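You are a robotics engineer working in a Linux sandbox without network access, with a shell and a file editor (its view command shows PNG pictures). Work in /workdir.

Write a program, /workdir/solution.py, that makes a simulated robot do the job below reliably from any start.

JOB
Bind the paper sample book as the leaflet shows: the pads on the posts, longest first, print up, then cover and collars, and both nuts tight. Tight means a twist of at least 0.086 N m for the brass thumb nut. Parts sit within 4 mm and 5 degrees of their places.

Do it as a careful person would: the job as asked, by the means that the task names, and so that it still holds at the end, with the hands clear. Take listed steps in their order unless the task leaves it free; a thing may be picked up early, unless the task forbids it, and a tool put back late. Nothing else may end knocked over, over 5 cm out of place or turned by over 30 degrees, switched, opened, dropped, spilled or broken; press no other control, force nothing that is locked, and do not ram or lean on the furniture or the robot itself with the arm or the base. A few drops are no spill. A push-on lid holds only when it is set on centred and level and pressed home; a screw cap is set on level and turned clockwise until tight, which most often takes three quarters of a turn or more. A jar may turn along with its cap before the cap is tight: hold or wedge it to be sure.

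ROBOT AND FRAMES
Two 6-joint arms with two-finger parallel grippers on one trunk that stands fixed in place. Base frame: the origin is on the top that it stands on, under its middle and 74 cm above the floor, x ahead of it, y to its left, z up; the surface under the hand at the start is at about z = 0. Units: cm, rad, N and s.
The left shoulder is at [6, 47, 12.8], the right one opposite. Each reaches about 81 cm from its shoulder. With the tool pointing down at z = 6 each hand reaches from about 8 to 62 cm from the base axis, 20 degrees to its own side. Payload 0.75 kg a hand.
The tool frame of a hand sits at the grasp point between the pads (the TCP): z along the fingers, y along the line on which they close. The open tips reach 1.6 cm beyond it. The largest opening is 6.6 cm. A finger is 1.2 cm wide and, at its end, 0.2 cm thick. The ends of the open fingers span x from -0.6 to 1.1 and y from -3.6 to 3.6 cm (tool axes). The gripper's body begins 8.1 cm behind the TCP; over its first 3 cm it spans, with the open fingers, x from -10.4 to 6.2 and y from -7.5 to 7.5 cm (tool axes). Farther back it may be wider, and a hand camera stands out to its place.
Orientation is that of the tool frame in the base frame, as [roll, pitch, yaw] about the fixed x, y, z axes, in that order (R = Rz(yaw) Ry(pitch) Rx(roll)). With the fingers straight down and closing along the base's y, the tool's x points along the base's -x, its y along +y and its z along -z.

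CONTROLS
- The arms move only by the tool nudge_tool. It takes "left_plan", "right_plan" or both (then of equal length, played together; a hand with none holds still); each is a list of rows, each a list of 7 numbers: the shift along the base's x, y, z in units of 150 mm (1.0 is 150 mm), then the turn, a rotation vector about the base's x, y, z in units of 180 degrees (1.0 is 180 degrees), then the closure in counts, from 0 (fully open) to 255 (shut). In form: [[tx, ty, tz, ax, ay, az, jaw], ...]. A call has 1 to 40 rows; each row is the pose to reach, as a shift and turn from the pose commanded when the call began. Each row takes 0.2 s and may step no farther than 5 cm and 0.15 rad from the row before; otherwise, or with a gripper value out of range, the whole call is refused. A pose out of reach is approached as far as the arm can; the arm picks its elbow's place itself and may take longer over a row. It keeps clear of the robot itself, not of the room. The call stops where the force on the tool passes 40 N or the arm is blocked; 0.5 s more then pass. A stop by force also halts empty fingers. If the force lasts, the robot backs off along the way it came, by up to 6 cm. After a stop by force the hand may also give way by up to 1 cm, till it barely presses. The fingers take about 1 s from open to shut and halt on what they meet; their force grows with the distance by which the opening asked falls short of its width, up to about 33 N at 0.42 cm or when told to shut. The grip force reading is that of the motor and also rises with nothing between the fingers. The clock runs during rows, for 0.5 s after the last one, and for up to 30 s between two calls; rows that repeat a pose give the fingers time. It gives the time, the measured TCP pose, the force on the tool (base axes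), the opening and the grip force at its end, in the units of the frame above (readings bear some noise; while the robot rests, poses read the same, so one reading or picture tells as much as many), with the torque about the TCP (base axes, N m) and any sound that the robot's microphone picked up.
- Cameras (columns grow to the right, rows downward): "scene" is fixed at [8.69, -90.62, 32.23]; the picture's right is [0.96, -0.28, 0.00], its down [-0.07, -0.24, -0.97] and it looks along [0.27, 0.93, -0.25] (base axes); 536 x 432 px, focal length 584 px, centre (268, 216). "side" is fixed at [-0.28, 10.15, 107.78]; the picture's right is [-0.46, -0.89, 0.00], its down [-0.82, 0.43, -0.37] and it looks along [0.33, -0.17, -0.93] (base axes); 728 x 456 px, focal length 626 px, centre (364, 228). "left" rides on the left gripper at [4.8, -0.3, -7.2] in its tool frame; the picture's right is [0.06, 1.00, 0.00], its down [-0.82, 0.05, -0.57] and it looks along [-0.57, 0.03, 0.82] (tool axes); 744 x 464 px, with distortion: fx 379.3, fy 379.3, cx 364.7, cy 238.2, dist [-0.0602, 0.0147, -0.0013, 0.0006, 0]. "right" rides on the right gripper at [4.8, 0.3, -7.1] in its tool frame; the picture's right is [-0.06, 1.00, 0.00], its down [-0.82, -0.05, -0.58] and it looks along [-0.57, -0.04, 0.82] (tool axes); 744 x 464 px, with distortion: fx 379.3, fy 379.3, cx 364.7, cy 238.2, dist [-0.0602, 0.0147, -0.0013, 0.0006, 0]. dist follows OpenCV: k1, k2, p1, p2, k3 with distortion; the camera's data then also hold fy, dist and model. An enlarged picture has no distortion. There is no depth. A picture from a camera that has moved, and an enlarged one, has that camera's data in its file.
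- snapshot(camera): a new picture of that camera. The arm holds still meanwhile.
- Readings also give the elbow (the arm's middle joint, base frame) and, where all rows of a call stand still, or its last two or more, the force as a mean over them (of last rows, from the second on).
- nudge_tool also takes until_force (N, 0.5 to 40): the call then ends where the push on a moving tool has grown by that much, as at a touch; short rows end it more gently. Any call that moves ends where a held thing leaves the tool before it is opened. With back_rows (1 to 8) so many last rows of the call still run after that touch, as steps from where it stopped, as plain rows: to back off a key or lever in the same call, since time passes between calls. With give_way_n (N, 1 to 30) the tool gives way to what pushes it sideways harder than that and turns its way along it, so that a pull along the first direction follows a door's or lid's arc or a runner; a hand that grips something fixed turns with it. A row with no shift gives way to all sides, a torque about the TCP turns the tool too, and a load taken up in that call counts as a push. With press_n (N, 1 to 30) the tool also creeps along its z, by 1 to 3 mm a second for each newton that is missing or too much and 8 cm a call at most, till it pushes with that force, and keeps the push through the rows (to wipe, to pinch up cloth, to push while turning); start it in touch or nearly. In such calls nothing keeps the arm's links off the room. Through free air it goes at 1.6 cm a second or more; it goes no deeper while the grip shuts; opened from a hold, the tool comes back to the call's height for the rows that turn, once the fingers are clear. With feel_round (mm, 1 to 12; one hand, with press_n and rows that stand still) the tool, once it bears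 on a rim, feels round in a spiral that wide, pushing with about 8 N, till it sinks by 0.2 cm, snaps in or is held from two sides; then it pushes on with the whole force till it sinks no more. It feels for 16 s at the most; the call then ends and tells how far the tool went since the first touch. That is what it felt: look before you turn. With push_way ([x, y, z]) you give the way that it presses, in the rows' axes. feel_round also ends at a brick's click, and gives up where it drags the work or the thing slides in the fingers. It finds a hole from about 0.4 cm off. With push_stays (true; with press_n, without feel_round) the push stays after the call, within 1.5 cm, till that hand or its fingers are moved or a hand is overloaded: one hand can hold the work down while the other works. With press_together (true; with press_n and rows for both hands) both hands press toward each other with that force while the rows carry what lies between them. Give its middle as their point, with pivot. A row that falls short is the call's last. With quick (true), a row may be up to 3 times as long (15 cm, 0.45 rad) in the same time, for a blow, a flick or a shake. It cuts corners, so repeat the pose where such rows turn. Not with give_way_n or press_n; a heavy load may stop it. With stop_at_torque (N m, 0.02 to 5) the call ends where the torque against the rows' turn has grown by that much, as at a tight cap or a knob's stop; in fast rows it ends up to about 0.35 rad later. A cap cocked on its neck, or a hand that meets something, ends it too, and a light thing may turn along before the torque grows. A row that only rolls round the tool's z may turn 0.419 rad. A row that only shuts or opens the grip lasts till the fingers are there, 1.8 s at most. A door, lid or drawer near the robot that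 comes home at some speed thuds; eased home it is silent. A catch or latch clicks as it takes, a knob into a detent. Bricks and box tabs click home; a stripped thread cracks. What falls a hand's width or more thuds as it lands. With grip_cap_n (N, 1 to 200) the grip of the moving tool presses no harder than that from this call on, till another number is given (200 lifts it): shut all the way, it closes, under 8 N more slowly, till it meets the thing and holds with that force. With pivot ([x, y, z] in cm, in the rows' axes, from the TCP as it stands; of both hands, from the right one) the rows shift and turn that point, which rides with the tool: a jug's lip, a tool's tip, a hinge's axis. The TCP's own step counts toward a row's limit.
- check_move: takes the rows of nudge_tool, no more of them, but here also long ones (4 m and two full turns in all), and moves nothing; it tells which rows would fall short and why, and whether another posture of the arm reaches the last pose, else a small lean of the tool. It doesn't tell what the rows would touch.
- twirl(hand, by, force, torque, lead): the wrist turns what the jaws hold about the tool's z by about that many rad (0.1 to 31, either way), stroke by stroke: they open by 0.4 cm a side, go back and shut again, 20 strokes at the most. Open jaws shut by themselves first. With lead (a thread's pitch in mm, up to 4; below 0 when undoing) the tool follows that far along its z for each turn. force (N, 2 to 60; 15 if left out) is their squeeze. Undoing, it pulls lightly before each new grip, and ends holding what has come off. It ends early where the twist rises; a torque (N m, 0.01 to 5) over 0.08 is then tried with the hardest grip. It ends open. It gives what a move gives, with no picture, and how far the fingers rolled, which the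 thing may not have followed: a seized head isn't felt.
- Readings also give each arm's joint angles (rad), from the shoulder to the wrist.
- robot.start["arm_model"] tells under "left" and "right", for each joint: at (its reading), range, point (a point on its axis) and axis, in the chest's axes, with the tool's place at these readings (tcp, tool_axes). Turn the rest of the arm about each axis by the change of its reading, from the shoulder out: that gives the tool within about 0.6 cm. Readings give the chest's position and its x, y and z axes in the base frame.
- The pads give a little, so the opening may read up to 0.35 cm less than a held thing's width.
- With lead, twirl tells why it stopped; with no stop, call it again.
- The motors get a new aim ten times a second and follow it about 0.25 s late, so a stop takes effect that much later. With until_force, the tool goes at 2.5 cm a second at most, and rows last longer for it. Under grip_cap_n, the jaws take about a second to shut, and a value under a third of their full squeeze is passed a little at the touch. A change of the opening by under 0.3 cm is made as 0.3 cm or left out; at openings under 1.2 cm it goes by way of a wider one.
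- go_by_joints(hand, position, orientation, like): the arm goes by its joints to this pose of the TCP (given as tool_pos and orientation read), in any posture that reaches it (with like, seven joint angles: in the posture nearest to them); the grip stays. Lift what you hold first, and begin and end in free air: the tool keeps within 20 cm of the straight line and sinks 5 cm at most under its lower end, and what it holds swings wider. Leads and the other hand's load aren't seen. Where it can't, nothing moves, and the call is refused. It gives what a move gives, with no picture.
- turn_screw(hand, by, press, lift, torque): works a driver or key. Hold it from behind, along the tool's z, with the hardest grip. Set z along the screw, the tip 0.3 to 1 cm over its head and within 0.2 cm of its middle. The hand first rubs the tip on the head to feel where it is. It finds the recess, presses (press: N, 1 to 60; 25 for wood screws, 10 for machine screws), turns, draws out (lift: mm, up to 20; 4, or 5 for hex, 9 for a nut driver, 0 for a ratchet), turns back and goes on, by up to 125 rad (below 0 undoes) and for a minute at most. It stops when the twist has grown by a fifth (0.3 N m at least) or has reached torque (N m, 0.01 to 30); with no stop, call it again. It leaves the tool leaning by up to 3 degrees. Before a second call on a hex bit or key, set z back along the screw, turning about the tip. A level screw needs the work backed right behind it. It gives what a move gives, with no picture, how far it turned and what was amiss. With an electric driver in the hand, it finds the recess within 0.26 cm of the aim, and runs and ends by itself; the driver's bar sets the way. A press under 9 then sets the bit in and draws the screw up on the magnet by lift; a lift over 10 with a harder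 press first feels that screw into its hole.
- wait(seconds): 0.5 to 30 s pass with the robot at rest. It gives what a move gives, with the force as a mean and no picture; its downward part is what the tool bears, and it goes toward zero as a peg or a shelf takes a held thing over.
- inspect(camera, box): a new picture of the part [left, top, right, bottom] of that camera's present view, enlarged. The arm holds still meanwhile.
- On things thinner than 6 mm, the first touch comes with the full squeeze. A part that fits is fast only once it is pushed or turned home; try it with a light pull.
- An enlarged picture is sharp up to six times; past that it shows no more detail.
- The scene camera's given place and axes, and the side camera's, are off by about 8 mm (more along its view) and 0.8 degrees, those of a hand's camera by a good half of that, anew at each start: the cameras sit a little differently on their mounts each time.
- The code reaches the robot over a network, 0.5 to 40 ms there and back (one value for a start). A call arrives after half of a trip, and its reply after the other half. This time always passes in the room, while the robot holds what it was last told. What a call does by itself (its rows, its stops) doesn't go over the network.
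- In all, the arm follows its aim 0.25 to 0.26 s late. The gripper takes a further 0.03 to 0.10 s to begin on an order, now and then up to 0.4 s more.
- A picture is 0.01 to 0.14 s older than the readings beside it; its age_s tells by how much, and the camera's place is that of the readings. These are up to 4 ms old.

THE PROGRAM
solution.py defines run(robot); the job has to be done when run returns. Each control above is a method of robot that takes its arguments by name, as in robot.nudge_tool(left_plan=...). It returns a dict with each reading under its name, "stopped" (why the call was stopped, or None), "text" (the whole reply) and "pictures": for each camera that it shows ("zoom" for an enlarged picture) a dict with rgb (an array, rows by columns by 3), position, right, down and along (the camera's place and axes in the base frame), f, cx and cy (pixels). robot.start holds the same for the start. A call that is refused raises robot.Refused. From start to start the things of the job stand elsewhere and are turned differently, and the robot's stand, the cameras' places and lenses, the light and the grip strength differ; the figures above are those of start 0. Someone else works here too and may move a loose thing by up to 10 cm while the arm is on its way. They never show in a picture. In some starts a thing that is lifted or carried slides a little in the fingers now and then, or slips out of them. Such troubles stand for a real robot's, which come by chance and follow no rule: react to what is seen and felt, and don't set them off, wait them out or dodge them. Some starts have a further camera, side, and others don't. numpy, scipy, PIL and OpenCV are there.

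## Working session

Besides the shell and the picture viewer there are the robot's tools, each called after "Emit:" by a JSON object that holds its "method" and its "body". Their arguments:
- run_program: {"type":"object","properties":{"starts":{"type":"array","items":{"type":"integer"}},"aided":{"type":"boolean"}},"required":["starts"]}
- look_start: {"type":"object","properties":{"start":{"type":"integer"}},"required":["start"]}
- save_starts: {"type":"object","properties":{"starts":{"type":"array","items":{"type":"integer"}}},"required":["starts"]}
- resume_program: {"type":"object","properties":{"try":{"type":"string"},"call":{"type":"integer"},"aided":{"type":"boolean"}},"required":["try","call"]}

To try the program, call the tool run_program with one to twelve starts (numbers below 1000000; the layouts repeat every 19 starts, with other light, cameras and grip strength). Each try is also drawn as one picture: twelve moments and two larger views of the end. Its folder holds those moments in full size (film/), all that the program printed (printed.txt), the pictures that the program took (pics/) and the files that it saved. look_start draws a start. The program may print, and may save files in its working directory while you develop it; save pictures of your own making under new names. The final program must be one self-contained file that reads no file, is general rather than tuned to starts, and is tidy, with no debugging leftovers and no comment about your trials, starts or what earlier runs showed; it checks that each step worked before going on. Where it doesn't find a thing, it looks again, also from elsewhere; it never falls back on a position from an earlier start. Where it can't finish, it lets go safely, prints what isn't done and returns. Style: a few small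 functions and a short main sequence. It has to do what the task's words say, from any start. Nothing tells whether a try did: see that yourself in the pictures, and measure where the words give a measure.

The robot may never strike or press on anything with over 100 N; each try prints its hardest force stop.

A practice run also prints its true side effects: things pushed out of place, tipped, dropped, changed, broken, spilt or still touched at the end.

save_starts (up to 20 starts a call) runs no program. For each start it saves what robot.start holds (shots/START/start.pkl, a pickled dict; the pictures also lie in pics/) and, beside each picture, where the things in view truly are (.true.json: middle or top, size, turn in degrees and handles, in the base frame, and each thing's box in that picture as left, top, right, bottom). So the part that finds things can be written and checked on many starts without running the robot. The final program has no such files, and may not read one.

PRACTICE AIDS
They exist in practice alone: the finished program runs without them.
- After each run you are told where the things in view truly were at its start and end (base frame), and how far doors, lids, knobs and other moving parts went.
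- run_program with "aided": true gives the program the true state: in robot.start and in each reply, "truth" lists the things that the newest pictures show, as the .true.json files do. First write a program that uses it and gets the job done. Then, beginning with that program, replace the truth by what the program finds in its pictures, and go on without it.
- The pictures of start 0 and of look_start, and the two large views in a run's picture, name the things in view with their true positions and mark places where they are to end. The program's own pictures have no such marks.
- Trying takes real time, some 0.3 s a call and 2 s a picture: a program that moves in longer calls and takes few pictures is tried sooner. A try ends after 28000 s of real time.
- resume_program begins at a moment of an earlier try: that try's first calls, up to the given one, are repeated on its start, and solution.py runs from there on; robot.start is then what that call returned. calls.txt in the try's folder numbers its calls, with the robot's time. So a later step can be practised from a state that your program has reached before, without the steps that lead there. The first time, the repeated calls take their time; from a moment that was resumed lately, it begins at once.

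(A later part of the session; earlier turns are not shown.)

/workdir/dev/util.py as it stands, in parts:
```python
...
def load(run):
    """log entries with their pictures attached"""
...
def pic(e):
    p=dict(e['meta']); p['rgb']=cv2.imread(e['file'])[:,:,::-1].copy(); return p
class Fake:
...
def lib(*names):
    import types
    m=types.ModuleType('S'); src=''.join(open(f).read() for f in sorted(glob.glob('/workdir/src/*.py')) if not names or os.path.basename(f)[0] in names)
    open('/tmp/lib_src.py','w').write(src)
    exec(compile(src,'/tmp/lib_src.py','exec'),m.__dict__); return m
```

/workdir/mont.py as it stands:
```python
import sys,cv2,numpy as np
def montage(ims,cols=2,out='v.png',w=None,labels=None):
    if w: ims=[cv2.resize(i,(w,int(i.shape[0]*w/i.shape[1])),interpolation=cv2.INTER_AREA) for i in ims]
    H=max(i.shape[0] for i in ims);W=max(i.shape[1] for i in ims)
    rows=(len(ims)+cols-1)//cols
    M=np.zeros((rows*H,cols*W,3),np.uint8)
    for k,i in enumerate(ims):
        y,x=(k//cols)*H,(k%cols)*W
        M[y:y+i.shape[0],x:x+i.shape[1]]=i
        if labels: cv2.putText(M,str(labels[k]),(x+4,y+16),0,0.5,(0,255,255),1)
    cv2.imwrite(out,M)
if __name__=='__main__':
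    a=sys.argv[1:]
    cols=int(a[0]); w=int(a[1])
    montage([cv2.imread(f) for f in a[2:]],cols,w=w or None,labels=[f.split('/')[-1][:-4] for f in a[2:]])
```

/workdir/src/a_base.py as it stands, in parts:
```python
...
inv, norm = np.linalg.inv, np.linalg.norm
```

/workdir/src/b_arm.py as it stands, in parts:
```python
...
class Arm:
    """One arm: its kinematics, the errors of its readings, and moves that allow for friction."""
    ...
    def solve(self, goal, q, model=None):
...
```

View /workdir/v.png

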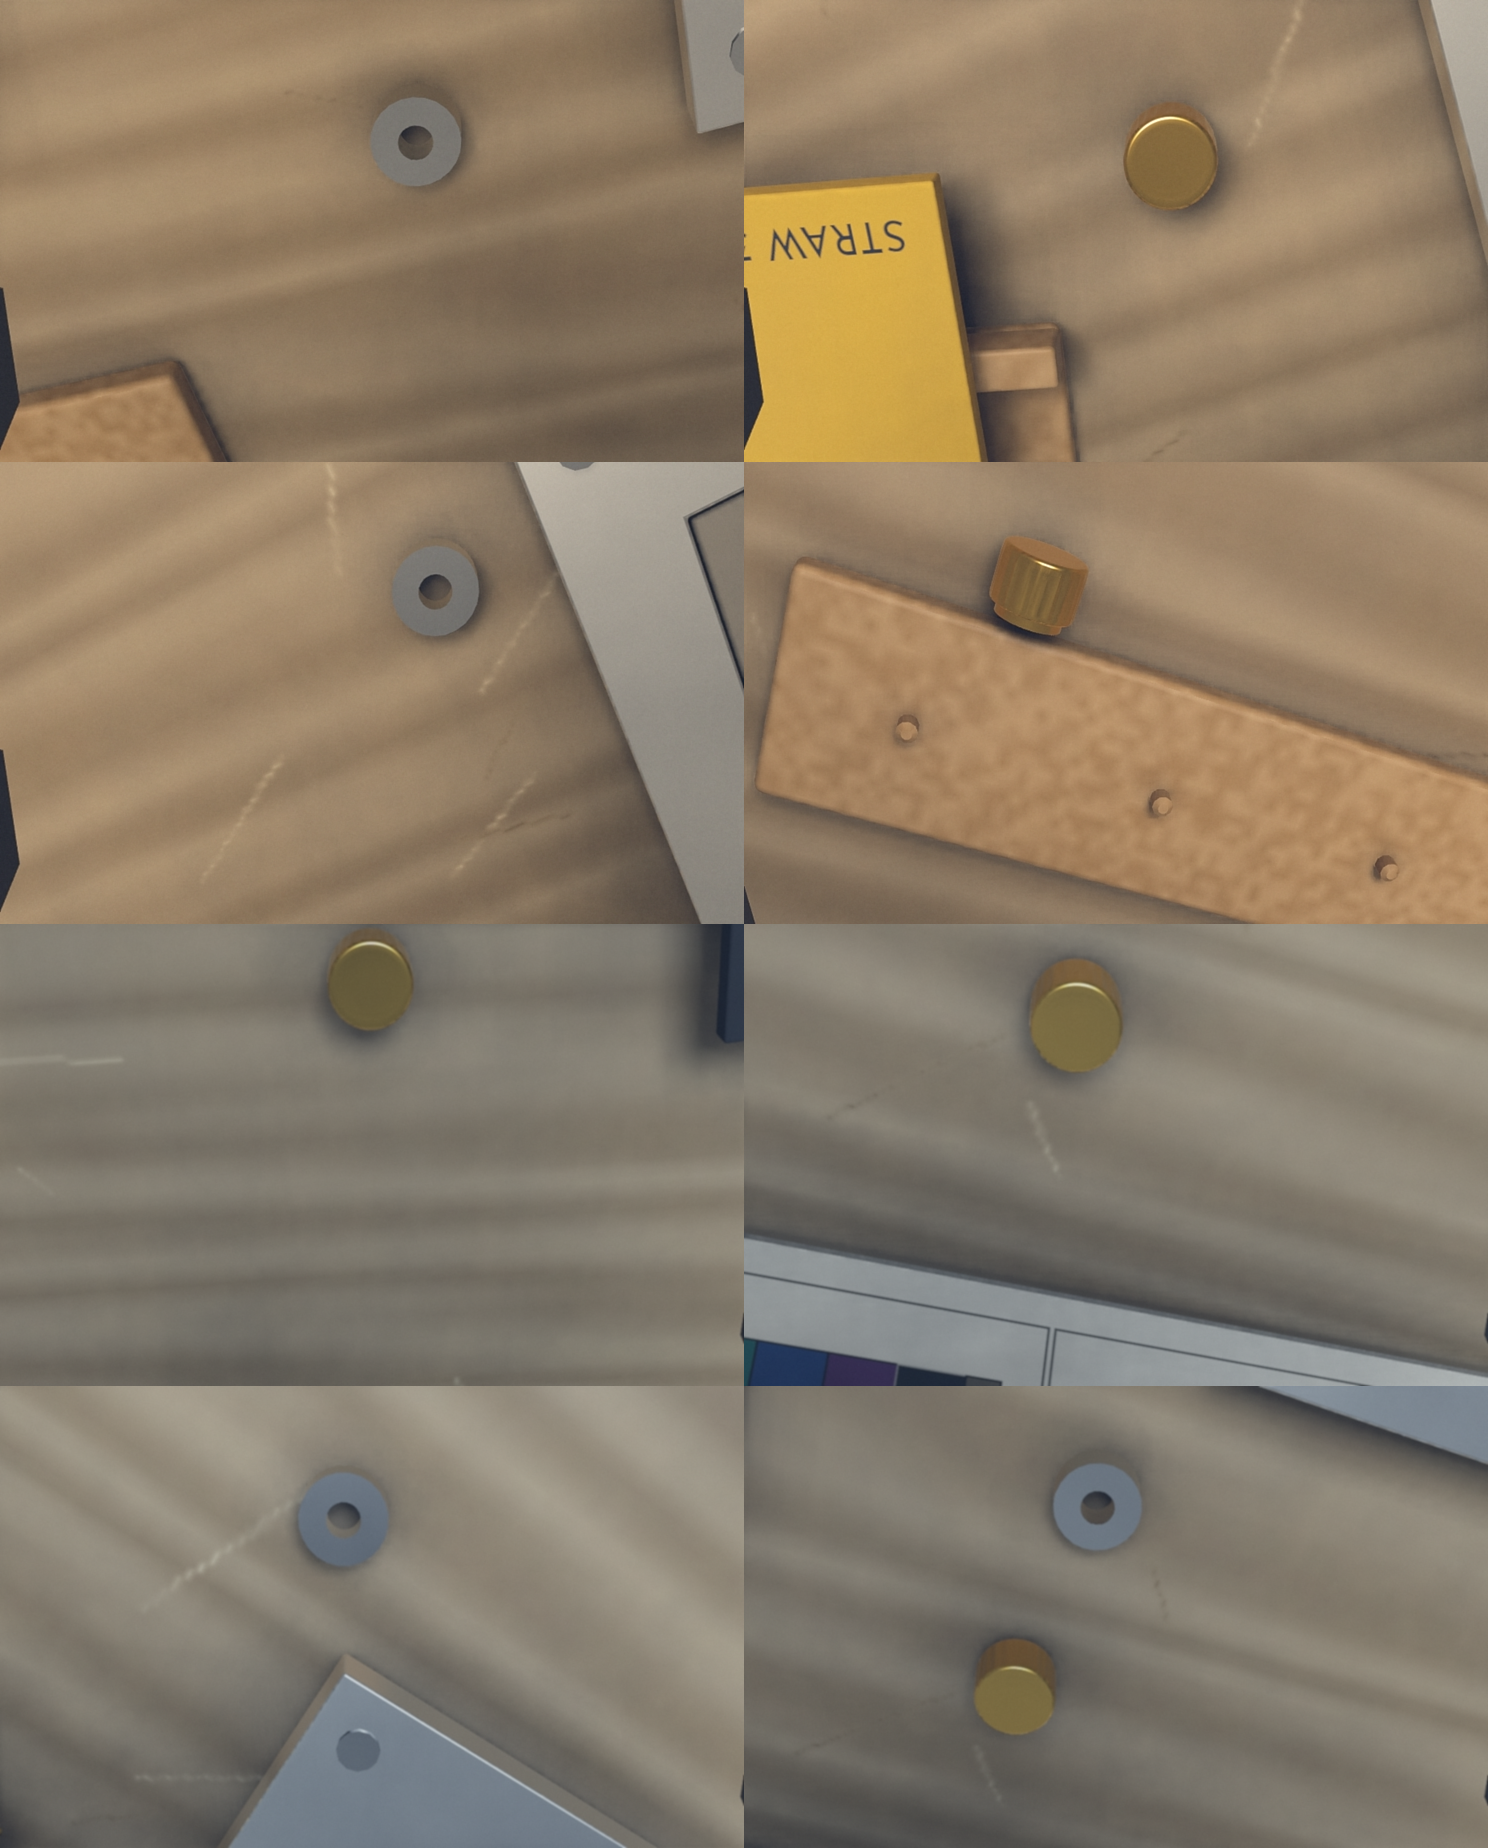

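Emit:
{"method": "run_program", "body": {"starts": [20,22,23,25,26,27,32,33,35,37], "aided": true}}

```text
start 20: the program ran to its end; ended at 76 s after 58 calls; force stops 0; side effects: none; picture: runs/009_start20/film.png
truly, at the start (base frame, cm): black sample pad middle [20.6, -28.1, 1.7], turned -97.0 degrees; purple sample pad middle [32.0, 50.0, 1.7], turned -90.0 degrees; blue sample pad middle [32.1, 32.8, 1.7], turned -90.0 degrees; teal sample pad middle [22.6, -11.1, 1.7], turned -97.0 degrees; green sample pad middle [32.0, 41.4, 1.7], turned -90.0 degrees; yellow sample pad middle [23.6, -2.5, 1.7], turned -97.0 degrees; orange sample pad middle [21.6, -19.6, 1.7], turned -97.0 degrees; red sample pad middle [32.2, 24.2, 1.7], turned -90.0 degrees; pink sample pad middle [48.6, 34.9, 1.7], turned -88.0 degrees; leather cover middle [48.9, 26.3, 1.7], turned -88.0 degrees; steel collar middle [33.7, 17.2, 0.3], turned -4.0 degrees; steel collar middle [34.2, -6.7, 0.3], turned -125.0 degrees; brass thumb nut middle [49.0, 13.4, 0.6], turned 18.0 degrees; brass thumb nut middle [43.5, -26.0, 0.6], turned 104.0 degrees; back board middle [31.3, 10.0, 4.4], turned -90.0 degrees; ribbed rest middle [22.1, -15.3, 0.7], turned -97.0 degrees
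truly, at the end (base frame, cm): black sample pad middle [20.6, -28.1, 1.7], turned -97.0 degrees; purple sample pad middle [32.0, 50.0, 1.7], turned -90.0 degrees; blue sample pad middle [32.1, 32.8, 1.7], turned -90.0 degrees; teal sample pad middle [22.6, -11.1, 1.7], turned -97.0 degrees; green sample pad middle [32.0, 41.4, 1.7], turned -90.0 degrees; yellow sample pad middle [23.6, -2.5, 1.7], turned -97.0 degrees; orange sample pad middle [21.6, -19.6, 1.7], turned -97.0 degrees; red sample pad middle [32.2, 24.2, 1.7], turned -90.0 degrees; pink sample pad middle [48.6, 34.9, 1.7], turned -88.0 degrees; leather cover middle [48.9, 26.3, 1.7], turned -88.0 degrees; steel collar middle [33.7, 17.2, 0.3], turned -4.0 degrees; steel collar middle [34.2, -6.7, 0.3], turned -125.0 degrees; brass thumb nut middle [49.0, 13.4, 0.6], turned 18.0 degrees; brass thumb nut middle [43.5, -26.0, 0.6], turned 104.0 degrees; ribbed rest middle [32.1, 37.1, 0.7], turned -90.0 degrees; ribbed rest middle [22.1, -15.3, 0.7], turned -97.0 degrees

start 22: the program ran to its end; ended at 78 s after 58 calls; force stops 0; side effects: none; picture: runs/009_start22/film.png
truly, at the start (base frame, cm): black sample pad middle [23.2, -26.9, 1.7], turned -87.0 degrees; purple sample pad middle [35.5, 52.9, 1.7], turned -108.0 degrees; blue sample pad middle [30.1, 36.5, 1.7], turned -108.0 degrees; teal sample pad middle [22.3, -9.7, 1.7], turned -87.0 degrees; green sample pad middle [32.8, 44.7, 1.7], turned -108.0 degrees; yellow sample pad middle [21.9, -1.1, 1.7], turned -87.0 degrees; orange sample pad middle [22.7, -18.3, 1.7], turned -87.0 degrees; red sample pad middle [27.5, 28.3, 1.7], turned -108.0 degrees; pink sample pad middle [49.1, 32.5, 1.7], turned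 -98.0 degrees; leather cover middle [47.9, 24.0, 1.7], turned -98.0 degrees; steel collar middle [22.2, 19.7, 0.3], turned 120.0 degrees; steel collar middle [39.2, -30.7, 0.3], turned 83.0 degrees; brass thumb nut middle [39.3, -8.9, 0.6], turned 8.0 degrees; brass thumb nut middle [47.4, 5.6, 0.6], turned -34.0 degrees; back board middle [31.3, 10.0, 4.4], turned -90.0 degrees; peg board middle [47.0, -12.0, 0.7], turned -90.0 degrees
truly, at the end (base frame, cm): black sample pad middle [23.2, -26.9, 1.7], turned -87.0 degrees; purple sample pad middle [35.5, 52.9, 1.7], turned -108.0 degrees; blue sample pad middle [30.1, 36.5, 1.7], turned -108.0 degrees; teal sample pad middle [22.3, -9.7, 1.7], turned -87.0 degrees; green sample pad middle [32.8, 44.7, 1.7], turned -108.0 degrees; yellow sample pad middle [21.9, -1.1, 1.7], turned -87.0 degrees; orange sample pad middle [22.7, -18.3, 1.7], turned -87.0 degrees; red sample pad middle [27.5, 28.3, 1.7], turned -108.0 degrees; pink sample pad middle [49.1, 32.5, 1.7], turned -98.0 degrees; leather cover middle [47.9, 24.0, 1.7], turned -98.0 degrees; steel collar middle [22.2, 19.7, 0.3], turned 120.0 degrees; steel collar middle [39.2, -30.7, 0.3], turned 83.0 degrees; brass thumb nut middle [39.3, -8.9, 0.6], turned 8.0 degrees; brass thumb nut middle [47.4, 5.6, 0.6], turned -34.0 degrees; ribbed rest middle [31.5, 40.6, 0.7], turned -108.0 degrees; ribbed rest middle [48.5, 28.2, 0.7], turned -98.0 degrees

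start 23: the program ran to its end; ended at 77 s after 58 calls; force stops 0; side effects: none; picture: runs/009_start23/film.png
truly, at the start (base frame, cm): black sample pad middle [30.4, -48.9, 1.7], turned -93.0 degrees; purple sample pad middle [24.5, 30.8, 1.7], turned -81.0 degrees; blue sample pad middle [27.3, 13.9, 1.7], turned -81.0 degrees; teal sample pad middle [31.3, -31.7, 1.7], turned -93.0 degrees; green sample pad middle [25.9, 22.3, 1.7], turned -81.0 degrees; yellow sample pad middle [31.8, -23.1, 1.7], turned -93.0 degrees; orange sample pad middle [30.9, -40.3, 1.7], turned -93.0 degrees; red sample pad middle [28.7, 5.4, 1.7], turned -81.0 degrees; pink sample pad middle [47.5, 22.5, 1.7], turned -126.0 degrees; leather cover middle [42.4, 15.5, 1.7], turned -126.0 degrees; steel collar middle [50.6, -53.8, 0.3], turned -6.0 degrees; steel collar middle [43.7, -1.2, 0.3], turned -132.0 degrees; brass thumb nut middle [21.2, -22.5, 0.6], turned 53.0 degrees; brass thumb nut middle [40.6, -38.4, 0.6], turned -167.0 degrees; ribbed rest middle [31.1, -36.0, 0.7], turned -93.0 degrees; peg board middle [47.0, -32.0, 0.7], turned -90.0 degrees
truly, at the end (base frame, cm): black sample pad middle [30.4, -48.9, 1.7], turned -93.0 degrees; purple sample pad middle [24.5, 30.8, 1.7], turned -81.0 degrees; blue sample pad middle [27.3, 13.9, 1.7], turned -81.0 degrees; teal sample pad middle [31.3, -31.7, 1.7], turned -93.0 degrees; green sample pad middle [25.9, 22.3, 1.7], turned -81.0 degrees; yellow sample pad middle [31.8, -23.1, 1.7], turned -93.0 degrees; orange sample pad middle [30.9, -40.3, 1.7], turned -93.0 degrees; red sample pad middle [28.7, 5.4, 1.7], turned -81.0 degrees; pink sample pad middle [47.5, 22.5, 1.7], turned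 -126.0 degrees; leather cover middle [42.4, 15.5, 1.7], turned -126.0 degrees; steel collar middle [50.6, -53.8, 0.3], turned -6.0 degrees; steel collar middle [43.7, -1.2, 0.3], turned -132.0 degrees; brass thumb nut middle [21.2, -22.5, 0.6], turned 53.0 degrees; brass thumb nut middle [40.6, -38.4, 0.6], turned -167.0 degrees; ribbed rest middle [31.1, -36.0, 0.7], turned -93.0 degrees; ribbed rest middle [26.6, 18.1, 0.7], turned -81.0 degrees

start 25: the program ran to its end; ended at 77 s after 58 calls; force stops 0; side effects: none; picture: runs/009_start25/film.png
truly, at the start (base frame, cm): black sample pad middle [29.2, -27.1, 1.7], turned -65.0 degrees; purple sample pad middle [28.6, 50.4, 1.7], turned -97.0 degrees; blue sample pad middle [26.5, 33.4, 1.7], turned -97.0 degrees; teal sample pad middle [21.9, -11.5, 1.7], turned -65.0 degrees; green sample pad middle [27.5, 41.9, 1.7], turned -97.0 degrees; yellow sample pad middle [18.3, -3.7, 1.7], turned -65.0 degrees; orange sample pad middle [25.5, -19.3, 1.7], turned -65.0 degrees; red sample pad middle [25.4, 24.8, 1.7], turned -97.0 degrees; pink sample pad middle [44.9, 27.9, 1.7], turned -57.0 degrees; leather cover middle [49.6, 20.7, 1.7], turned -57.0 degrees; steel collar middle [38.6, -10.6, 0.3], turned 171.0 degrees; steel collar middle [38.6, -0.1, 0.3], turned 6.0 degrees; brass thumb nut middle [48.7, 7.8, 0.6], turned -162.0 degrees; brass thumb nut middle [49.1, -10.1, 1.4], turned -40.0 degrees; back board middle [31.3, 10.0, 4.4], turned -90.0 degrees; ribbed rest middle [23.7, -15.4, 0.7], turned -65.0 degrees
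truly, at the end (base frame, cm): black sample pad middle [29.2, -27.1, 1.7], turned -65.0 degrees; purple sample pad middle [28.6, 50.4, 1.7], turned -97.0 degrees; blue sample pad middle [26.5, 33.4, 1.7], turned -97.0 degrees; teal sample pad middle [21.9, -11.5, 1.7], turned -65.0 degrees; green sample pad middle [27.5, 41.9, 1.7], turned -97.0 degrees; yellow sample pad middle [18.3, -3.7, 1.7], turned -65.0 degrees; orange sample pad middle [25.5, -19.3, 1.7], turned -65.0 degrees; red sample pad middle [25.4, 24.8, 1.7], turned -97.0 degrees; pink sample pad middle [44.9, 27.9, 1.7], turned -57.0 degrees; leather cover middle [49.6, 20.7, 1.7], turned -57.0 degrees; steel collar middle [38.6, -10.6, 0.3], turned 171.0 degrees; steel collar middle [38.6, -0.1, 0.3], turned 6.0 degrees; brass thumb nut middle [48.7, 7.8, 0.6], turned -162.0 degrees; brass thumb nut middle [49.1, -10.1, 1.4], turned -40.0 degrees; ribbed rest middle [27.0, 37.6, 0.7], turned -97.0 degrees; ribbed rest middle [23.7, -15.4, 0.7], turned -65.0 degrees

start 26: the program ran to its end; ended at 76 s after 58 calls; force stops 0; side effects: none; picture: runs/009_start26/film.png
truly, at the start (base frame, cm): black sample pad middle [28.2, -51.6, 1.7], turned -98.0 degrees; purple sample pad middle [15.2, 29.8, 1.7], turned -76.0 degrees; blue sample pad middle [19.2, 13.1, 1.7], turned -76.0 degrees; teal sample pad middle [30.5, -34.5, 1.7], turned -98.0 degrees; green sample pad middle [17.2, 21.5, 1.7], turned -76.0 degrees; yellow sample pad middle [31.6, -26.0, 1.7], turned -98.0 degrees; orange sample pad middle [29.3, -43.0, 1.7], turned -98.0 degrees; red sample pad middle [21.2, 4.7, 1.7], turned -76.0 degrees; pink sample pad middle [44.9, 16.8, 1.7], turned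 -107.0 degrees; leather cover middle [42.3, 8.6, 1.7], turned -107.0 degrees; steel collar middle [21.1, -25.4, 0.3], turned -178.0 degrees; steel collar middle [52.8, -28.7, 0.3], turned 144.0 degrees; brass thumb nut middle [41.3, -26.3, 0.6], turned -142.0 degrees; brass thumb nut middle [51.8, -23.5, 0.6], turned -60.0 degrees; ribbed rest middle [29.9, -38.8, 0.7], turned -98.0 degrees; reply card pack middle [67.0, 35.0, 4.5], turned -83.0 degrees
truly, at the end (base frame, cm): black sample pad middle [28.2, -51.6, 1.7], turned -98.0 degrees; purple sample pad middle [15.2, 29.8, 1.7], turned -76.0 degrees; blue sample pad middle [19.2, 13.1, 1.7], turned -76.0 degrees; teal sample pad middle [30.5, -34.5, 1.7], turned -98.0 degrees; green sample pad middle [17.2, 21.5, 1.7], turned -76.0 degrees; yellow sample pad middle [31.6, -26.0, 1.7], turned -98.0 degrees; orange sample pad middle [29.3, -43.0, 1.7], turned -98.0 degrees; red sample pad middle [21.2, 4.7, 1.7], turned -76.0 degrees; pink sample pad middle [44.9, 16.8, 1.7], turned -107.0 degrees; leather cover middle [42.3, 8.6, 1.7], turned -107.0 degrees; steel collar middle [21.1, -25.4, 0.3], turned -178.0 degrees; steel collar middle [52.8, -28.7, 0.3], turned 144.0 degrees; brass thumb nut middle [41.3, -26.3, 0.6], turned -142.0 degrees; brass thumb nut middle [51.8, -23.5, 0.6], turned -60.0 degrees; ribbed rest middle [29.9, -38.8, 0.7], turned -98.0 degrees; peg board middle [47.0, -32.0, 0.7], turned -90.0 degrees

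start 27: the program ran to its end; ended at 73 s after 58 calls; force stops 0; side effects: none; picture: runs/009_start27/film.png
truly, at the start (base frame, cm): black sample pad middle [26.3, -52.3, 1.7], turned -103.0 degrees; purple sample pad middle [27.2, 29.3, 1.7], turned -89.0 degrees; blue sample pad middle [27.5, 12.1, 1.7], turned -89.0 degrees; teal sample pad middle [30.1, -35.5, 1.7], turned -103.0 degrees; green sample pad middle [27.3, 20.7, 1.7], turned -89.0 degrees; yellow sample pad middle [32.0, -27.1, 1.7], turned -103.0 degrees; orange sample pad middle [28.2, -43.9, 1.7], turned -103.0 degrees; red sample pad middle [27.6, 3.5, 1.7], turned -89.0 degrees; pink sample pad middle [47.4, 16.0, 1.7], turned -114.0 degrees; leather cover middle [43.9, 8.1, 1.7], turned -114.0 degrees; steel collar middle [55.2, -40.3, 0.3], turned 179.0 degrees; steel collar middle [35.0, -2.2, 0.3], turned -100.0 degrees; brass thumb nut middle [40.9, -37.3, 0.6], turned 61.0 degrees; brass thumb nut middle [40.2, -18.0, 0.6], turned -42.0 degrees; back board middle [31.3, -10.0, 4.4], turned -90.0 degrees; ribbed rest middle [27.4, 16.4, 0.7], turned -89.0 degrees
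truly, at the end (base frame, cm): black sample pad middle [26.3, -52.3, 1.7], turned -103.0 degrees; purple sample pad middle [27.2, 29.3, 1.7], turned -89.0 degrees; blue sample pad middle [27.5, 12.1, 1.7], turned -89.0 degrees; teal sample pad middle [30.1, -35.5, 1.7], turned -103.0 degrees; green sample pad middle [27.3, 20.7, 1.7], turned -89.0 degrees; yellow sample pad middle [32.0, -27.1, 1.7], turned -103.0 degrees; orange sample pad middle [28.2, -43.9, 1.7], turned -103.0 degrees; red sample pad middle [27.6, 3.5, 1.7], turned -89.0 degrees; pink sample pad middle [47.4, 16.0, 1.7], turned -114.0 degrees; leather cover middle [43.9, 8.1, 1.7], turned -114.0 degrees; steel collar middle [55.2, -40.3, 0.3], turned 179.0 degrees; steel collar middle [35.0, -2.2, 0.3], turned -100.0 degrees; brass thumb nut middle [40.9, -37.3, 0.6], turned 61.0 degrees; brass thumb nut middle [40.2, -18.0, 0.6], turned -42.0 degrees; ribbed rest middle [29.1, -39.7, 0.7], turned -103.0 degrees; ribbed rest middle [27.4, 16.4, 0.7], turned -89.0 degrees

start 32: the program ran to its end; ended at 80 s after 58 calls; force stops 0; side effects: none; picture: runs/009_start32/film.png
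truly, at the start (base frame, cm): black sample pad middle [17.9, -29.0, 1.7], turned -102.0 degrees; purple sample pad middle [25.0, 48.9, 1.7], turned -104.0 degrees; blue sample pad middle [20.9, 32.2, 1.7], turned -104.0 degrees; teal sample pad middle [21.4, -12.2, 1.7], turned -102.0 degrees; green sample pad middle [22.9, 40.5, 1.7], turned -104.0 degrees; yellow sample pad middle [23.2, -3.8, 1.7], turned -102.0 degrees; orange sample pad middle [19.7, -20.6, 1.7], turned -102.0 degrees; red sample pad middle [18.9, 23.8, 1.7], turned -104.0 degrees; pink sample pad middle [47.5, 38.8, 1.7], turned -110.0 degrees; leather cover middle [44.6, 30.7, 1.7], turned -110.0 degrees; steel collar middle [45.4, 20.6, 0.3], turned 37.0 degrees; steel collar middle [55.1, -24.0, 0.3], turned -133.0 degrees; brass thumb nut middle [36.8, -23.1, 0.6], turned -117.0 degrees; brass thumb nut middle [33.9, -17.4, 0.6], turned -140.0 degrees; back board middle [31.3, 10.0, 4.4], turned -90.0 degrees; peg board middle [47.0, -12.0, 0.7], turned -90.0 degrees
truly, at the end (base frame, cm): black sample pad middle [17.9, -29.0, 1.7], turned -102.0 degrees; purple sample pad middle [25.0, 48.9, 1.7], turned -104.0 degrees; blue sample pad middle [20.9, 32.2, 1.7], turned -104.0 degrees; teal sample pad middle [21.4, -12.2, 1.7], turned -102.0 degrees; green sample pad middle [22.9, 40.5, 1.7], turned -104.0 degrees; yellow sample pad middle [23.2, -3.8, 1.7], turned -102.0 degrees; orange sample pad middle [19.7, -20.6, 1.7], turned -102.0 degrees; red sample pad middle [18.9, 23.8, 1.7], turned -104.0 degrees; pink sample pad middle [47.5, 38.8, 1.7], turned -110.0 degrees; leather cover middle [44.6, 30.7, 1.7], turned -110.0 degrees; steel collar middle [45.4, 20.6, 0.3],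 turned 37.0 degrees; steel collar middle [55.1, -24.0, 0.3], turned -133.0 degrees; brass thumb nut middle [36.8, -23.1, 0.6], turned -117.0 degrees; brass thumb nut middle [33.9, -17.4, 0.6], turned -140.0 degrees; ribbed rest middle [21.9, 36.4, 0.7], turned -104.0 degrees; ribbed rest middle [46.0, 34.7, 0.7], turned -110.0 degrees

start 33: the program ran to its end; ended at 77 s after 64 calls; force stops 0; side effects: none; picture: runs/009_start33/film.png
truly, at the start (base frame, cm): black sample pad middle [27.5, -39.7, 1.7], turned -96.0 degrees; purple sample pad middle [23.9, 36.8, 1.7], turned -72.0 degrees; blue sample pad middle [29.1, 20.4, 1.7], turned -72.0 degrees; teal sample pad middle [29.4, -22.6, 1.7], turned -96.0 degrees; green sample pad middle [26.5, 28.6, 1.7], turned -72.0 degrees; yellow sample pad middle [30.3, -14.1, 1.7], turned -96.0 degrees; orange sample pad middle [28.5, -31.2, 1.7], turned -96.0 degrees; red sample pad middle [31.7, 12.2, 1.7], turned -72.0 degrees; pink sample pad middle [44.6, 20.7, 1.7], turned -95.0 degrees; leather cover middle [43.9, 12.1, 1.7], turned -95.0 degrees; steel collar middle [43.1, -8.8, 0.3], turned 44.0 degrees; steel collar middle [52.1, 6.3, 0.3], turned 34.0 degrees; brass thumb nut middle [27.3, -7.4, 0.6], turned -165.0 degrees; brass thumb nut middle [35.0, -6.6, 0.6], turned 114.0 degrees; back board middle [31.3, 0.0, 4.4], turned -90.0 degrees; ribbed rest middle [44.3, 16.4, 0.7], turned -95.0 degrees
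truly, at the end (base frame, cm): black sample pad middle [27.5, -39.7, 1.7], turned -96.0 degrees; purple sample pad middle [23.9, 36.8, 1.7], turned -72.0 degrees; blue sample pad middle [29.1, 20.4, 1.7], turned -72.0 degrees; teal sample pad middle [29.4, -22.6, 1.7], turned -96.0 degrees; green sample pad middle [26.5, 28.6, 1.7], turned -72.0 degrees; yellow sample pad middle [30.3, -14.1, 1.7], turned -96.0 degrees; orange sample pad middle [28.5, -31.2, 1.7], turned -96.0 degrees; red sample pad middle [31.7, 12.2, 1.7], turned -72.0 degrees; pink sample pad middle [44.6, 20.7, 1.7], turned -95.0 degrees; leather cover middle [43.9, 12.1, 1.7], turned -95.0 degrees; steel collar middle [43.1, -8.8, 0.3], turned 44.0 degrees; steel collar middle [52.1, 6.3, 0.3], turned 34.0 degrees; brass thumb nut middle [27.3, -7.4, 0.6], turned -165.0 degrees; brass thumb nut middle [35.0, -6.6, 0.6], turned 114.0 degrees; ribbed rest middle [28.9, -26.9, 0.7], turned -96.0 degrees; ribbed rest middle [27.8, 24.5, 0.7], turned -72.0 degrees

start 35: the program ran to its end; ended at 74 s after 58 calls; force stops 0; side effects: none; picture: runs/009_start35/film.png
truly, at the start (base frame, cm): black sample pad middle [24.6, -32.5, 1.7], turned -98.0 degrees; purple sample pad middle [23.8, 48.0, 1.7], turned -102.0 degrees; blue sample pad middle [20.3, 31.2, 1.7], turned -102.0 degrees; teal sample pad middle [26.9, -15.5, 1.7], turned -98.0 degrees; green sample pad middle [22.0, 39.6, 1.7], turned -102.0 degrees; yellow sample pad middle [28.1, -7.0, 1.7], turned -98.0 degrees; orange sample pad middle [25.8, -24.0, 1.7], turned -98.0 degrees; red sample pad middle [18.6, 22.8, 1.7], turned -102.0 degrees; pink sample pad middle [43.3, 40.5, 1.7], turned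 -52.0 degrees; leather cover middle [48.6, 33.6, 1.7], turned -52.0 degrees; steel collar middle [29.0, 0.7, 0.3], turned 0.0 degrees; steel collar middle [36.2, 19.3, 0.3], turned 177.0 degrees; brass thumb nut middle [32.6, 21.0, 0.6], turned -113.0 degrees; brass thumb nut middle [49.1, 11.4, 0.6], turned 179.0 degrees; back board middle [31.3, 10.0, 4.4], turned -90.0 degrees; ribbed rest middle [26.3, -19.8, 0.7], turned -98.0 degrees
truly, at the end (base frame, cm): black sample pad middle [24.6, -32.5, 1.7], turned -98.0 degrees; purple sample pad middle [23.8, 48.0, 1.7], turned -102.0 degrees; blue sample pad middle [20.3, 31.2, 1.7], turned -102.0 degrees; teal sample pad middle [26.9, -15.5, 1.7], turned -98.0 degrees; green sample pad middle [22.0, 39.6, 1.7], turned -102.0 degrees; yellow sample pad middle [28.1, -7.0, 1.7], turned -98.0 degrees; orange sample pad middle [25.8, -24.0, 1.7], turned -98.0 degrees; red sample pad middle [18.6, 22.8, 1.7], turned -102.0 degrees; pink sample pad middle [43.3, 40.5, 1.7], turned -52.0 degrees; leather cover middle [48.6, 33.6, 1.7], turned -52.0 degrees; steel collar middle [29.0, 0.7, 0.3], turned 0.0 degrees; steel collar middle [36.2, 19.3, 0.3], turned 177.0 degrees; brass thumb nut middle [32.6, 21.0, 0.6], turned -113.0 degrees; brass thumb nut middle [49.1, 11.4, 0.6], turned 179.0 degrees; ribbed rest middle [21.2, 35.4, 0.7], turned -102.0 degrees; ribbed rest middle [26.3, -19.8, 0.7], turned -98.0 degrees

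start 37: the program ran to its end; ended at 80 s after 58 calls; force stops 0; side effects: none; picture: runs/009_start37/film.png
truly, at the start (base frame, cm): black sample pad middle [32.8, -53.6, 1.7], turned -91.0 degrees; purple sample pad middle [18.2, 30.3, 1.7], turned -88.0 degrees; blue sample pad middle [18.9, 13.1, 1.7], turned -88.0 degrees; teal sample pad middle [33.0, -36.4, 1.7], turned -91.0 degrees; green sample pad middle [18.5, 21.7, 1.7], turned -88.0 degrees; yellow sample pad middle [33.1, -27.8, 1.7], turned -91.0 degrees; orange sample pad middle [32.9, -45.0, 1.7], turned -91.0 degrees; red sample pad middle [19.2, 4.5, 1.7], turned -88.0 degrees; pink sample pad middle [44.0, 22.4, 1.7], turned -61.0 degrees; leather cover middle [48.1, 14.8, 1.7], turned -61.0 degrees; steel collar middle [52.5, -21.8, 0.3], turned 114.0 degrees; steel collar middle [49.4, 1.0, 0.3], turned -153.0 degrees; brass thumb nut middle [34.9, 6.0, 0.6], turned 164.0 degrees; brass thumb nut middle [16.1, -37.6, 0.6], turned 24.0 degrees; back board middle [31.3, -10.0, 4.4], turned -90.0 degrees; ribbed rest middle [18.7, 17.4, 0.7], turned -88.0 degrees
truly, at the end (base frame, cm): black sample pad middle [32.8, -53.6, 1.7], turned -91.0 degrees; purple sample pad middle [18.2, 30.3, 1.7], turned -88.0 degrees; blue sample pad middle [18.9, 13.1, 1.7], turned -88.0 degrees; teal sample pad middle [33.0, -36.4, 1.7], turned -91.0 degrees; green sample pad middle [18.5, 21.7, 1.7], turned -88.0 degrees; yellow sample pad middle [33.1, -27.8, 1.7], turned -91.0 degrees; orange sample pad middle [32.9, -45.0, 1.7], turned -91.0 degrees; red sample pad middle [19.2, 4.5, 1.7], turned -88.0 degrees; pink sample pad middle [44.0, 22.4, 1.7], turned -61.0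 degrees; leather cover middle [48.1, 14.8, 1.7], turned -61.0 degrees; steel collar middle [52.5, -21.8, 0.3], turned 114.0 degrees; steel collar middle [49.4, 1.0, 0.3], turned -153.0 degrees; brass thumb nut middle [34.9, 6.0, 0.6], turned 164.0 degrees; brass thumb nut middle [16.1, -37.6, 0.6], turned 24.0 degrees; ribbed rest middle [33.0, -40.7, 0.7], turned -91.0 degrees; ribbed rest middle [18.7, 17.4, 0.7], turned -88.0 degrees
```

```bash
cd /workdir; python3 -c "
import sys;sys.path.insert(0,'dev')
from util import *
ims=[]
L,P=load('runs/009_start33')
ims+=[cv2.imread(e['file']) for e in P if e['note']['what']=='smallzoom' and 'nut' in e['note']['truth']['name']]
L,P=load('runs/009_start25')
ims+=[cv2.imread(e['file']) for e in P if e['note']['what']=='smallzoom' and 'nut' in e['note']['truth']['name']][1:]
ims+=[cv2.imread(e['file']) for e in P if e['note']['what']=='pad' and e['note']['truth']['name'][:3] in ('lea','bla','yel')]
ims+=[cv2.imread(e['file']) for e in P if e['note']['what']=='board'][::3]
montage(ims,3,w=620)
"
```

```text
(no output)
```

View /workdir/v.png

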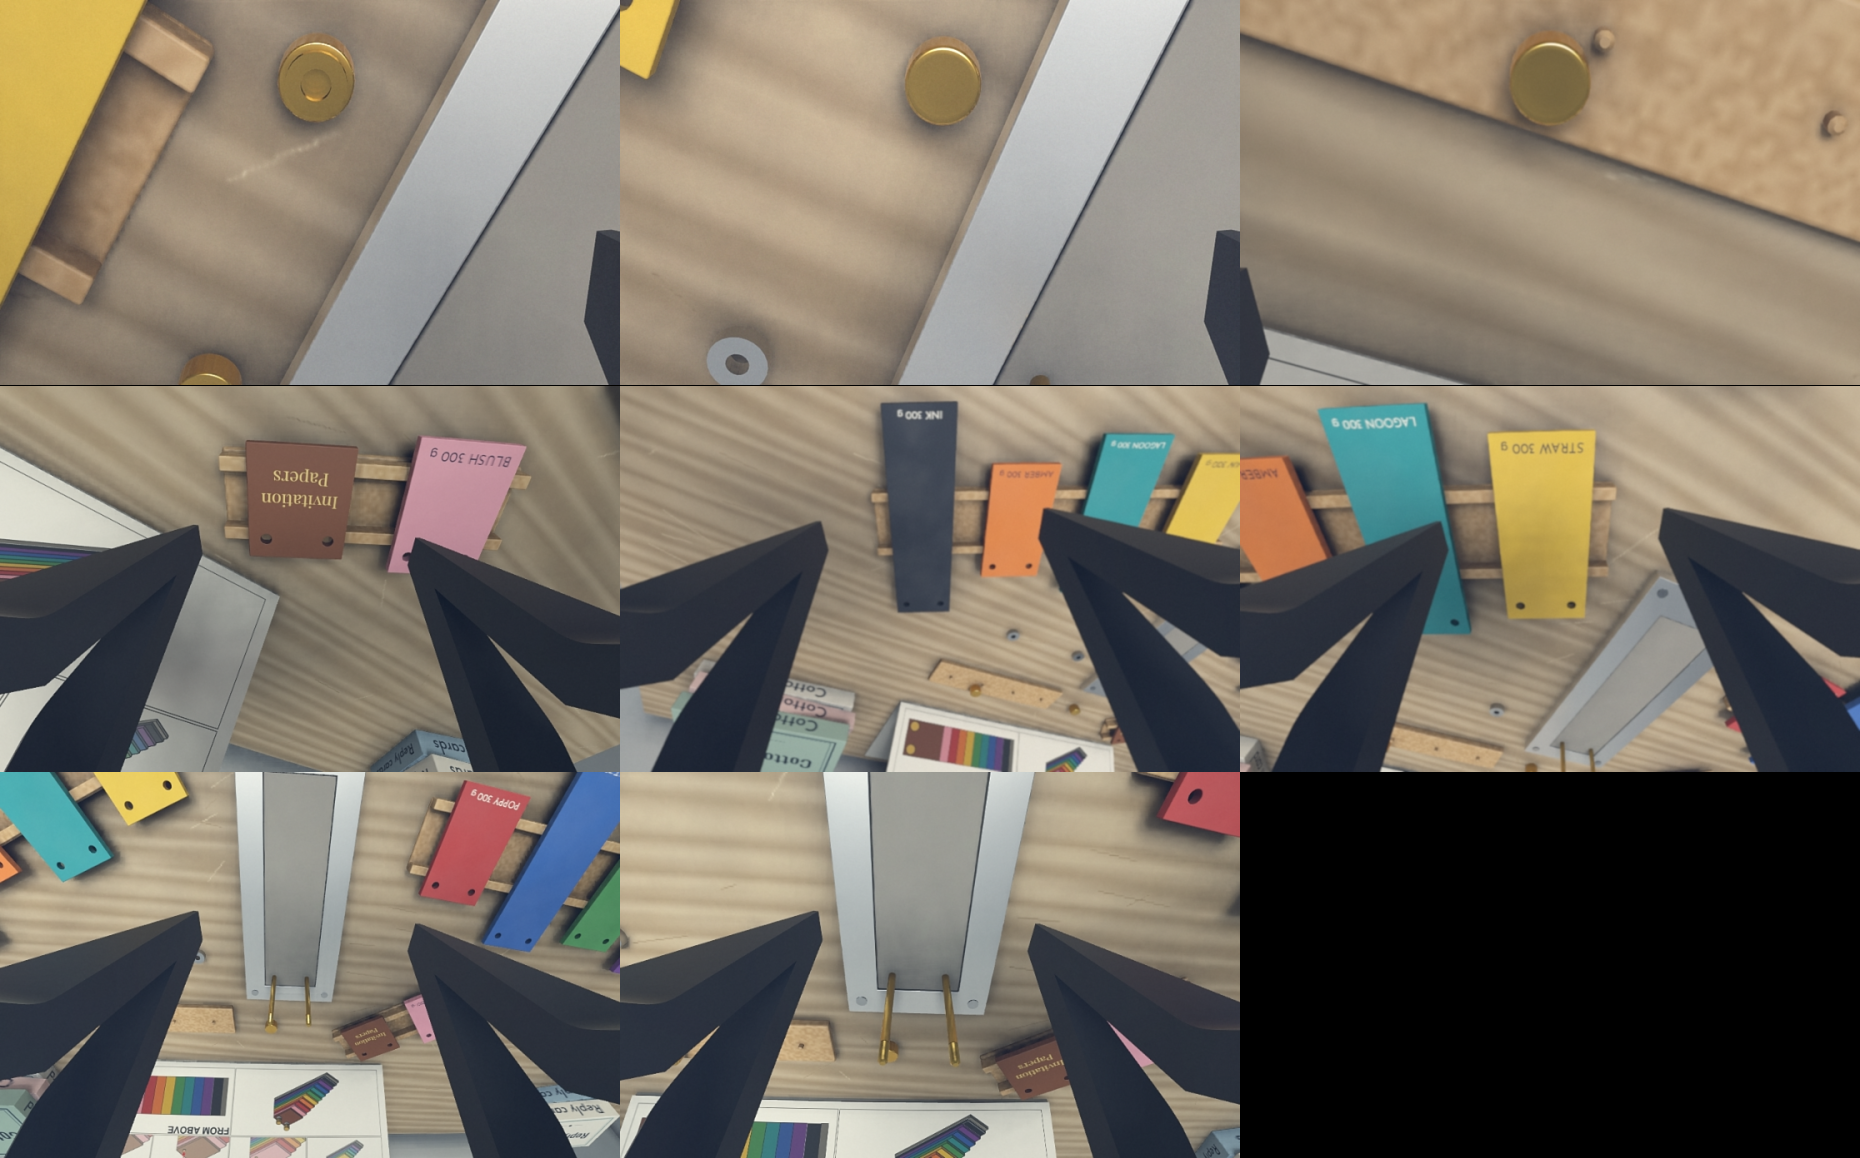

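```bash
cd /workdir; cat > an7.py <<'EOF'
import sys;sys.path.insert(0,'dev')
from util import *
S=lib('a','b')
from scipy.ndimage import map_coordinates
def und(p):
    K=np.array([[p['f'],0,p['cx']-.5],[0,p['fy'],p['cy']-.5],[0,0,1]]); return cv2.undistort(p['rgb'],K,p['dist']),K
def lines(im):
    g=cv2.GaussianBlur(im.astype(np.float32).max(2),(0,0),.7)
    m=(g<78).astype(np.uint8); m=cv2.morphologyEx(m,cv2.MORPH_OPEN,np.ones((3,3),np.uint8))
    n,l=cv2.connectedComponents(m); out=[]
    for sg,seed in ((-1,(330,100)),(1,(320,640))):
        k=l[seed]; 
        ys,xs=np.nonzero((l==k)&((np.arange(744)[None]-365)*sg>0)&(np.arange(464)[:,None]<330))
        i=np.argmin(ys+0.1*sg*xs);A=np.array([xs[i],ys[i]],float)
        sel=ys<A[1]+60; i=np.argmin((sg*xs)[sel]);B=np.array([xs[sel][i],ys[sel][i]],float)
        def fit(p0,d,t0,t1):
            d=np.array(d,float);d/=np.linalg.norm(d)
            for w in (7,3):
                n=np.array([-d[1],d[0]]);s=np.arange(-w,w+.01,.25);P=[]
                for t in np.arange(t0,t1,1.):
                    q=p0+t*d+s[:,None]*n;v=map_coordinates(g,q.T[::-1],order=1);gr=np.abs(np.gradient(v));k=np.argmax(gr);ww=np.clip(gr-gr[k]*.6,0,9)
                    P.append(p0+t*d+(ww@s)/ww.sum()*n)
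                r=cv2.fitLine(np.array(P,np.float32),cv2.DIST_HUBER,0,.01,.01).ravel();dd=r[:2]*np.sign(r[:2]@d);p0=r[2:]+((p0-r[2:])@dd)*dd;d=dd
            return p0,d
        l1=fit(A,(sg,.38),8,50);l2=fit(A,B-A,7,np.linalg.norm(B-A)-4);l3=fit(B,(sg*.38,1),6,60)
        def x(a,b): t=np.linalg.solve(np.c_[a[1],-b[1]],b[0]-a[0]);return a[0]+t[0]*a[1]
        out.append([x(l1,l2),x(l2,l3),x(l1,l2)+50*l1[1],x(l2,l3)+60*l3[1]])
    return np.array(out)
R=[]
for run in sorted(glob.glob('runs/00[89]_*')):
    L,P=load(run)
    for side in ('left','right'):
        a=S.Arm(Fake(L),side)
        ims=[und(pic(e)) for e in P if e['cam']==side and e['kind']==side]
        im=np.percentile([i[0] for i in ims],75,axis=0);K=ims[0][1]
        c=lines(im); op=P[0]['read'][side+'_opening']
        rays=np.c_[c.reshape(-1,2),np.ones(8)]@np.linalg.inv(K).T@a.mount[:3,:3].T
        o=a.mount[:3,3];rays=rays.reshape(2,4,3)
        # common depth from the pair
        pts=[]
        for j in (0,1):
            r0,r1=rays[0,j]/rays[0,j,2],rays[1,j]/rays[1,j,2];d=6.6/(r1[1]-r0[1]);pts.append(o+d*(r0+r1)/2); 
        ex=[]
        for sg,k in ((-1,0),(1,1)):
            r=rays[k,3];ex.append(o+r*(pts[1][1]+sg*3.3-o[1])/r[1]-pts[1])
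            r=rays[k,2];ex.append(o+r*(pts[0][2]-1.2-o[2])/r[2]-pts[0])
        print(run[-8:],side,op,pts[0],pts[1],(pts[1]-pts[0]),*ex)
        R.append(np.r_[pts[0],pts[1],np.concatenate(ex)])
R=np.array(R);print(np.median(R,0));print(R.mean(0));print(R.std(0))
EOF
python3 an7.py
```

```text
8_start0 left 6.61 [0.432 0.415 2.184] [-0.624  0.417  2.17 ] [-1.056  0.002 -0.014] [-0.235 -3.3   -2.271] [ 0.158 -4.128 -1.2  ] [-0.411  3.3   -2.064] [ 0.163  4.044 -1.2  ]/workdir/an7.py:17: RuntimeWarning: invalid value encountered in divide
  d=np.array(d,float);d/=np.linalg.norm(d)
Traceback (most recent call last):
  File "/workdir/an7.py", line 36, in <module>
    c=lines(im); op=P[0]['read'][side+'_opening']
  File "/workdir/an7.py", line 25, in lines
    l1=fit(A,(sg,.38),8,50);l2=fit(A,B-A,7,np.linalg.norm(B-A)-4);l3=fit(B,(sg*.38,1),6,60)
                               ~~~^^^^^^^^^^^^^^^^^^^^^^^^^^^^^^^
  File "/workdir/an7.py", line 23, in fit
    r=cv2.fitLine(np.array(P,np.float32),cv2.DIST_HUBER,0,.01,.01).ravel();dd=r[:2]*np.sign(r[:2]@d);p0=r[2:]+((p0-r[2:])@dd)*dd;d=dd
      ~~~~~~~~~~~^^^^^^^^^^^^^^^^^^^^^^^^^^^^^^^^^^^^^^^^^^^^^^^^^
cv2.error: OpenCV(4.12.0) /io/opencv/modules/imgproc/src/linefit.cpp:618: error: (-215:Assertion failed) npoints2 >= 0 || npoints3 >= 0 in function 'fitLine'
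```

```bash
cd /workdir; python3 - <<'EOF'
s=open('an7.py').read()
s=s.replace("c=lines(im); op","im=im*(40/np.median(im[300:340,80:140].max(2)))\n        c=lines(im); op").replace("g<78","g<75")
s=s.replace("print(run[-8:],side,op,pts[0],pts[1],(pts[1]-pts[0]),*ex)","print(run[-8:],side,op,pts[0].round(2),(pts[1]-pts[0]).round(2),*np.round(ex,2))")
s=s.replace("c=lines(im); op","try: c=lines(im)\n        except Exception as e: cv2.imwrite('v.png',im[...,::-1]);print('fail',run,side);continue\n        op")
open('an7.py','w').write(s)
EOF
python3 an7.py 2>&1 | cut -c1-170
```

```text
/workdir/an7.py:17: RuntimeWarning: invalid value encountered in divide
  d=np.array(d,float);d/=np.linalg.norm(d)
[ WARN:0@0.699] global loadsave.cpp:1063 imwrite_ Unsupported depth image for selected encoder is fallbacked to CV_8U.
8_start0 left 6.61 [0.44 0.41 2.17] [-1.06  0.01  0.01] [-0.23 -3.3  -2.28] [ 0.16 -4.13 -1.2 ] [-0.42  3.3  -2.07] [ 0.16  4.04 -1.2 ]
fail runs/008_start0 right
8_start2 left 6.6 [1.29 0.32 1.09] [-1.05  0.01  0.02] [-0.26 -3.3  -1.92] [ 0.23 -3.9  -1.2 ] [-0.38  3.3  -1.8 ] [ 0.23  3.8  -1.2 ]
8_start2 right 6.6 [0.75 0.16 1.44] [-1.06 -0.   -0.  ] [-0.38 -3.3  -1.92] [ 0.17 -3.95 -1.2 ] [-0.26  3.3  -1.96] [ 0.23  3.94 -1.2 ]
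_start20 left 6.6 [0.49 0.2  2.75] [-1.07  0.02  0.02] [-0.3  -3.3  -2.35] [ 0.11 -4.17 -1.2 ] [-0.39  3.3  -2.25] [ 0.15  4.15 -1.2 ]
_start20 right 6.6 [ 0.82 -0.29  0.79] [-1.07 -0.    0.  ] [-0.31 -3.3  -1.76] [ 0.25 -3.79 -1.2 ] [-0.27  3.3  -1.81] [ 0.24  3.86 -1.2 ]
fail runs/009_start22 left
_start22 right 6.59 [0.37 0.6  1.84] [-1.06  0.01 -0.  ] [-0.4  -3.3  -2.07] [ 0.07 -4.09 -1.2 ] [-0.24  3.3  -2.03] [ 0.25  3.98 -1.2 ]
_start23 left 6.61 [0.29 0.17 1.93] [-1.06  0.01  0.01] [-0.22 -3.3  -2.17] [ 0.17 -4.08 -1.2 ] [-0.39  3.3  -2.04] [ 0.15  4.04 -1.2 ]
_start23 right 6.61 [ 0.93 -0.52  1.44] [-1.05 -0.    0.01] [-0.38 -3.3  -1.86] [ 0.21 -3.86 -1.2 ] [-0.23  3.3  -2.08] [ 0.19  4.02 -1.2 ]
_start25 left 6.6 [0.7  0.11 1.55] [-1.06  0.    0.02] [-0.29 -3.3  -2.01] [ 0.2  -3.98 -1.2 ] [-0.37  3.3  -1.94] [ 0.18  3.96 -1.2 ]
fail runs/009_start25 right
fail runs/009_start26 left
_start26 right 6.6 [1.17 0.07 1.09] [-1.05 -0.01  0.  ] [-0.3  -3.3  -1.85] [ 0.26 -3.84 -1.2 ] [-0.37  3.3  -1.83] [ 0.2   3.86 -1.2 ]
_start27 left 6.6 [0.54 0.11 1.85] [-1.06  0.01  0.02] [-0.27 -3.3  -2.09] [ 0.18 -4.03 -1.2 ] [-0.4   3.3  -2.01] [ 0.16  4.01 -1.2 ]
fail runs/009_start27 right
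_start32 left 6.6 [0.8  0.06 2.03] [-1.06  0.02  0.02] [-0.39 -3.3  -2.09] [ 0.11 -4.04 -1.2 ] [-0.3   3.3  -2.11] [ 0.25  4.03 -1.2 ]
_start32 right 6.6 [0.21 0.02 2.19] [-1.07 -0.    0.01] [-0.29 -3.3  -2.19] [ 0.16 -4.11 -1.2 ] [-0.35  3.3  -2.12] [ 0.13  4.08 -1.2 ]
fail runs/009_start33 left
fail runs/009_start33 right
_start35 left 6.59 [ 1.04 -0.46  1.4 ] [-1.05  0.    0.01] [-0.34 -3.3  -1.88] [ 0.24 -3.87 -1.2 ] [-0.32  3.3  -1.99] [ 0.2   3.97 -1.2 ]
_start35 right 6.59 [ 1.42 -0.01  0.93] [-1.04 -0.01  0.02] [-0.34 -3.3  -1.79] [ 0.24 -3.81 -1.2 ] [-0.3   3.3  -1.81] [ 0.24  3.83 -1.2 ]
_start37 left 6.6 [0.7  0.11 1.68] [-1.06  0.    0.01] [-0.3  -3.3  -2.05] [ 0.18 -4.   -1.2 ] [-0.38  3.3  -1.97] [ 0.18  3.98 -1.2 ]
fail runs/009_start37 right
[ 0.728  0.109  1.619 -0.331  0.115  1.634 -0.305 -3.3   -2.027  0.181 -3.991 -1.2   -0.361  3.3   -2.004  0.193  3.978 -1.2  ]
[ 0.747  0.066  1.636 -0.311  0.071  1.648 -0.313 -3.3   -2.016  0.184 -3.978 -1.2   -0.335  3.3   -1.988  0.197  3.971 -1.2  ]
[0.344 0.281 0.507 0.35  0.285 0.509 0.054 0.    0.169 0.052 0.117 0.    0.06  0.    0.124 0.039 0.091 0.   ]
```

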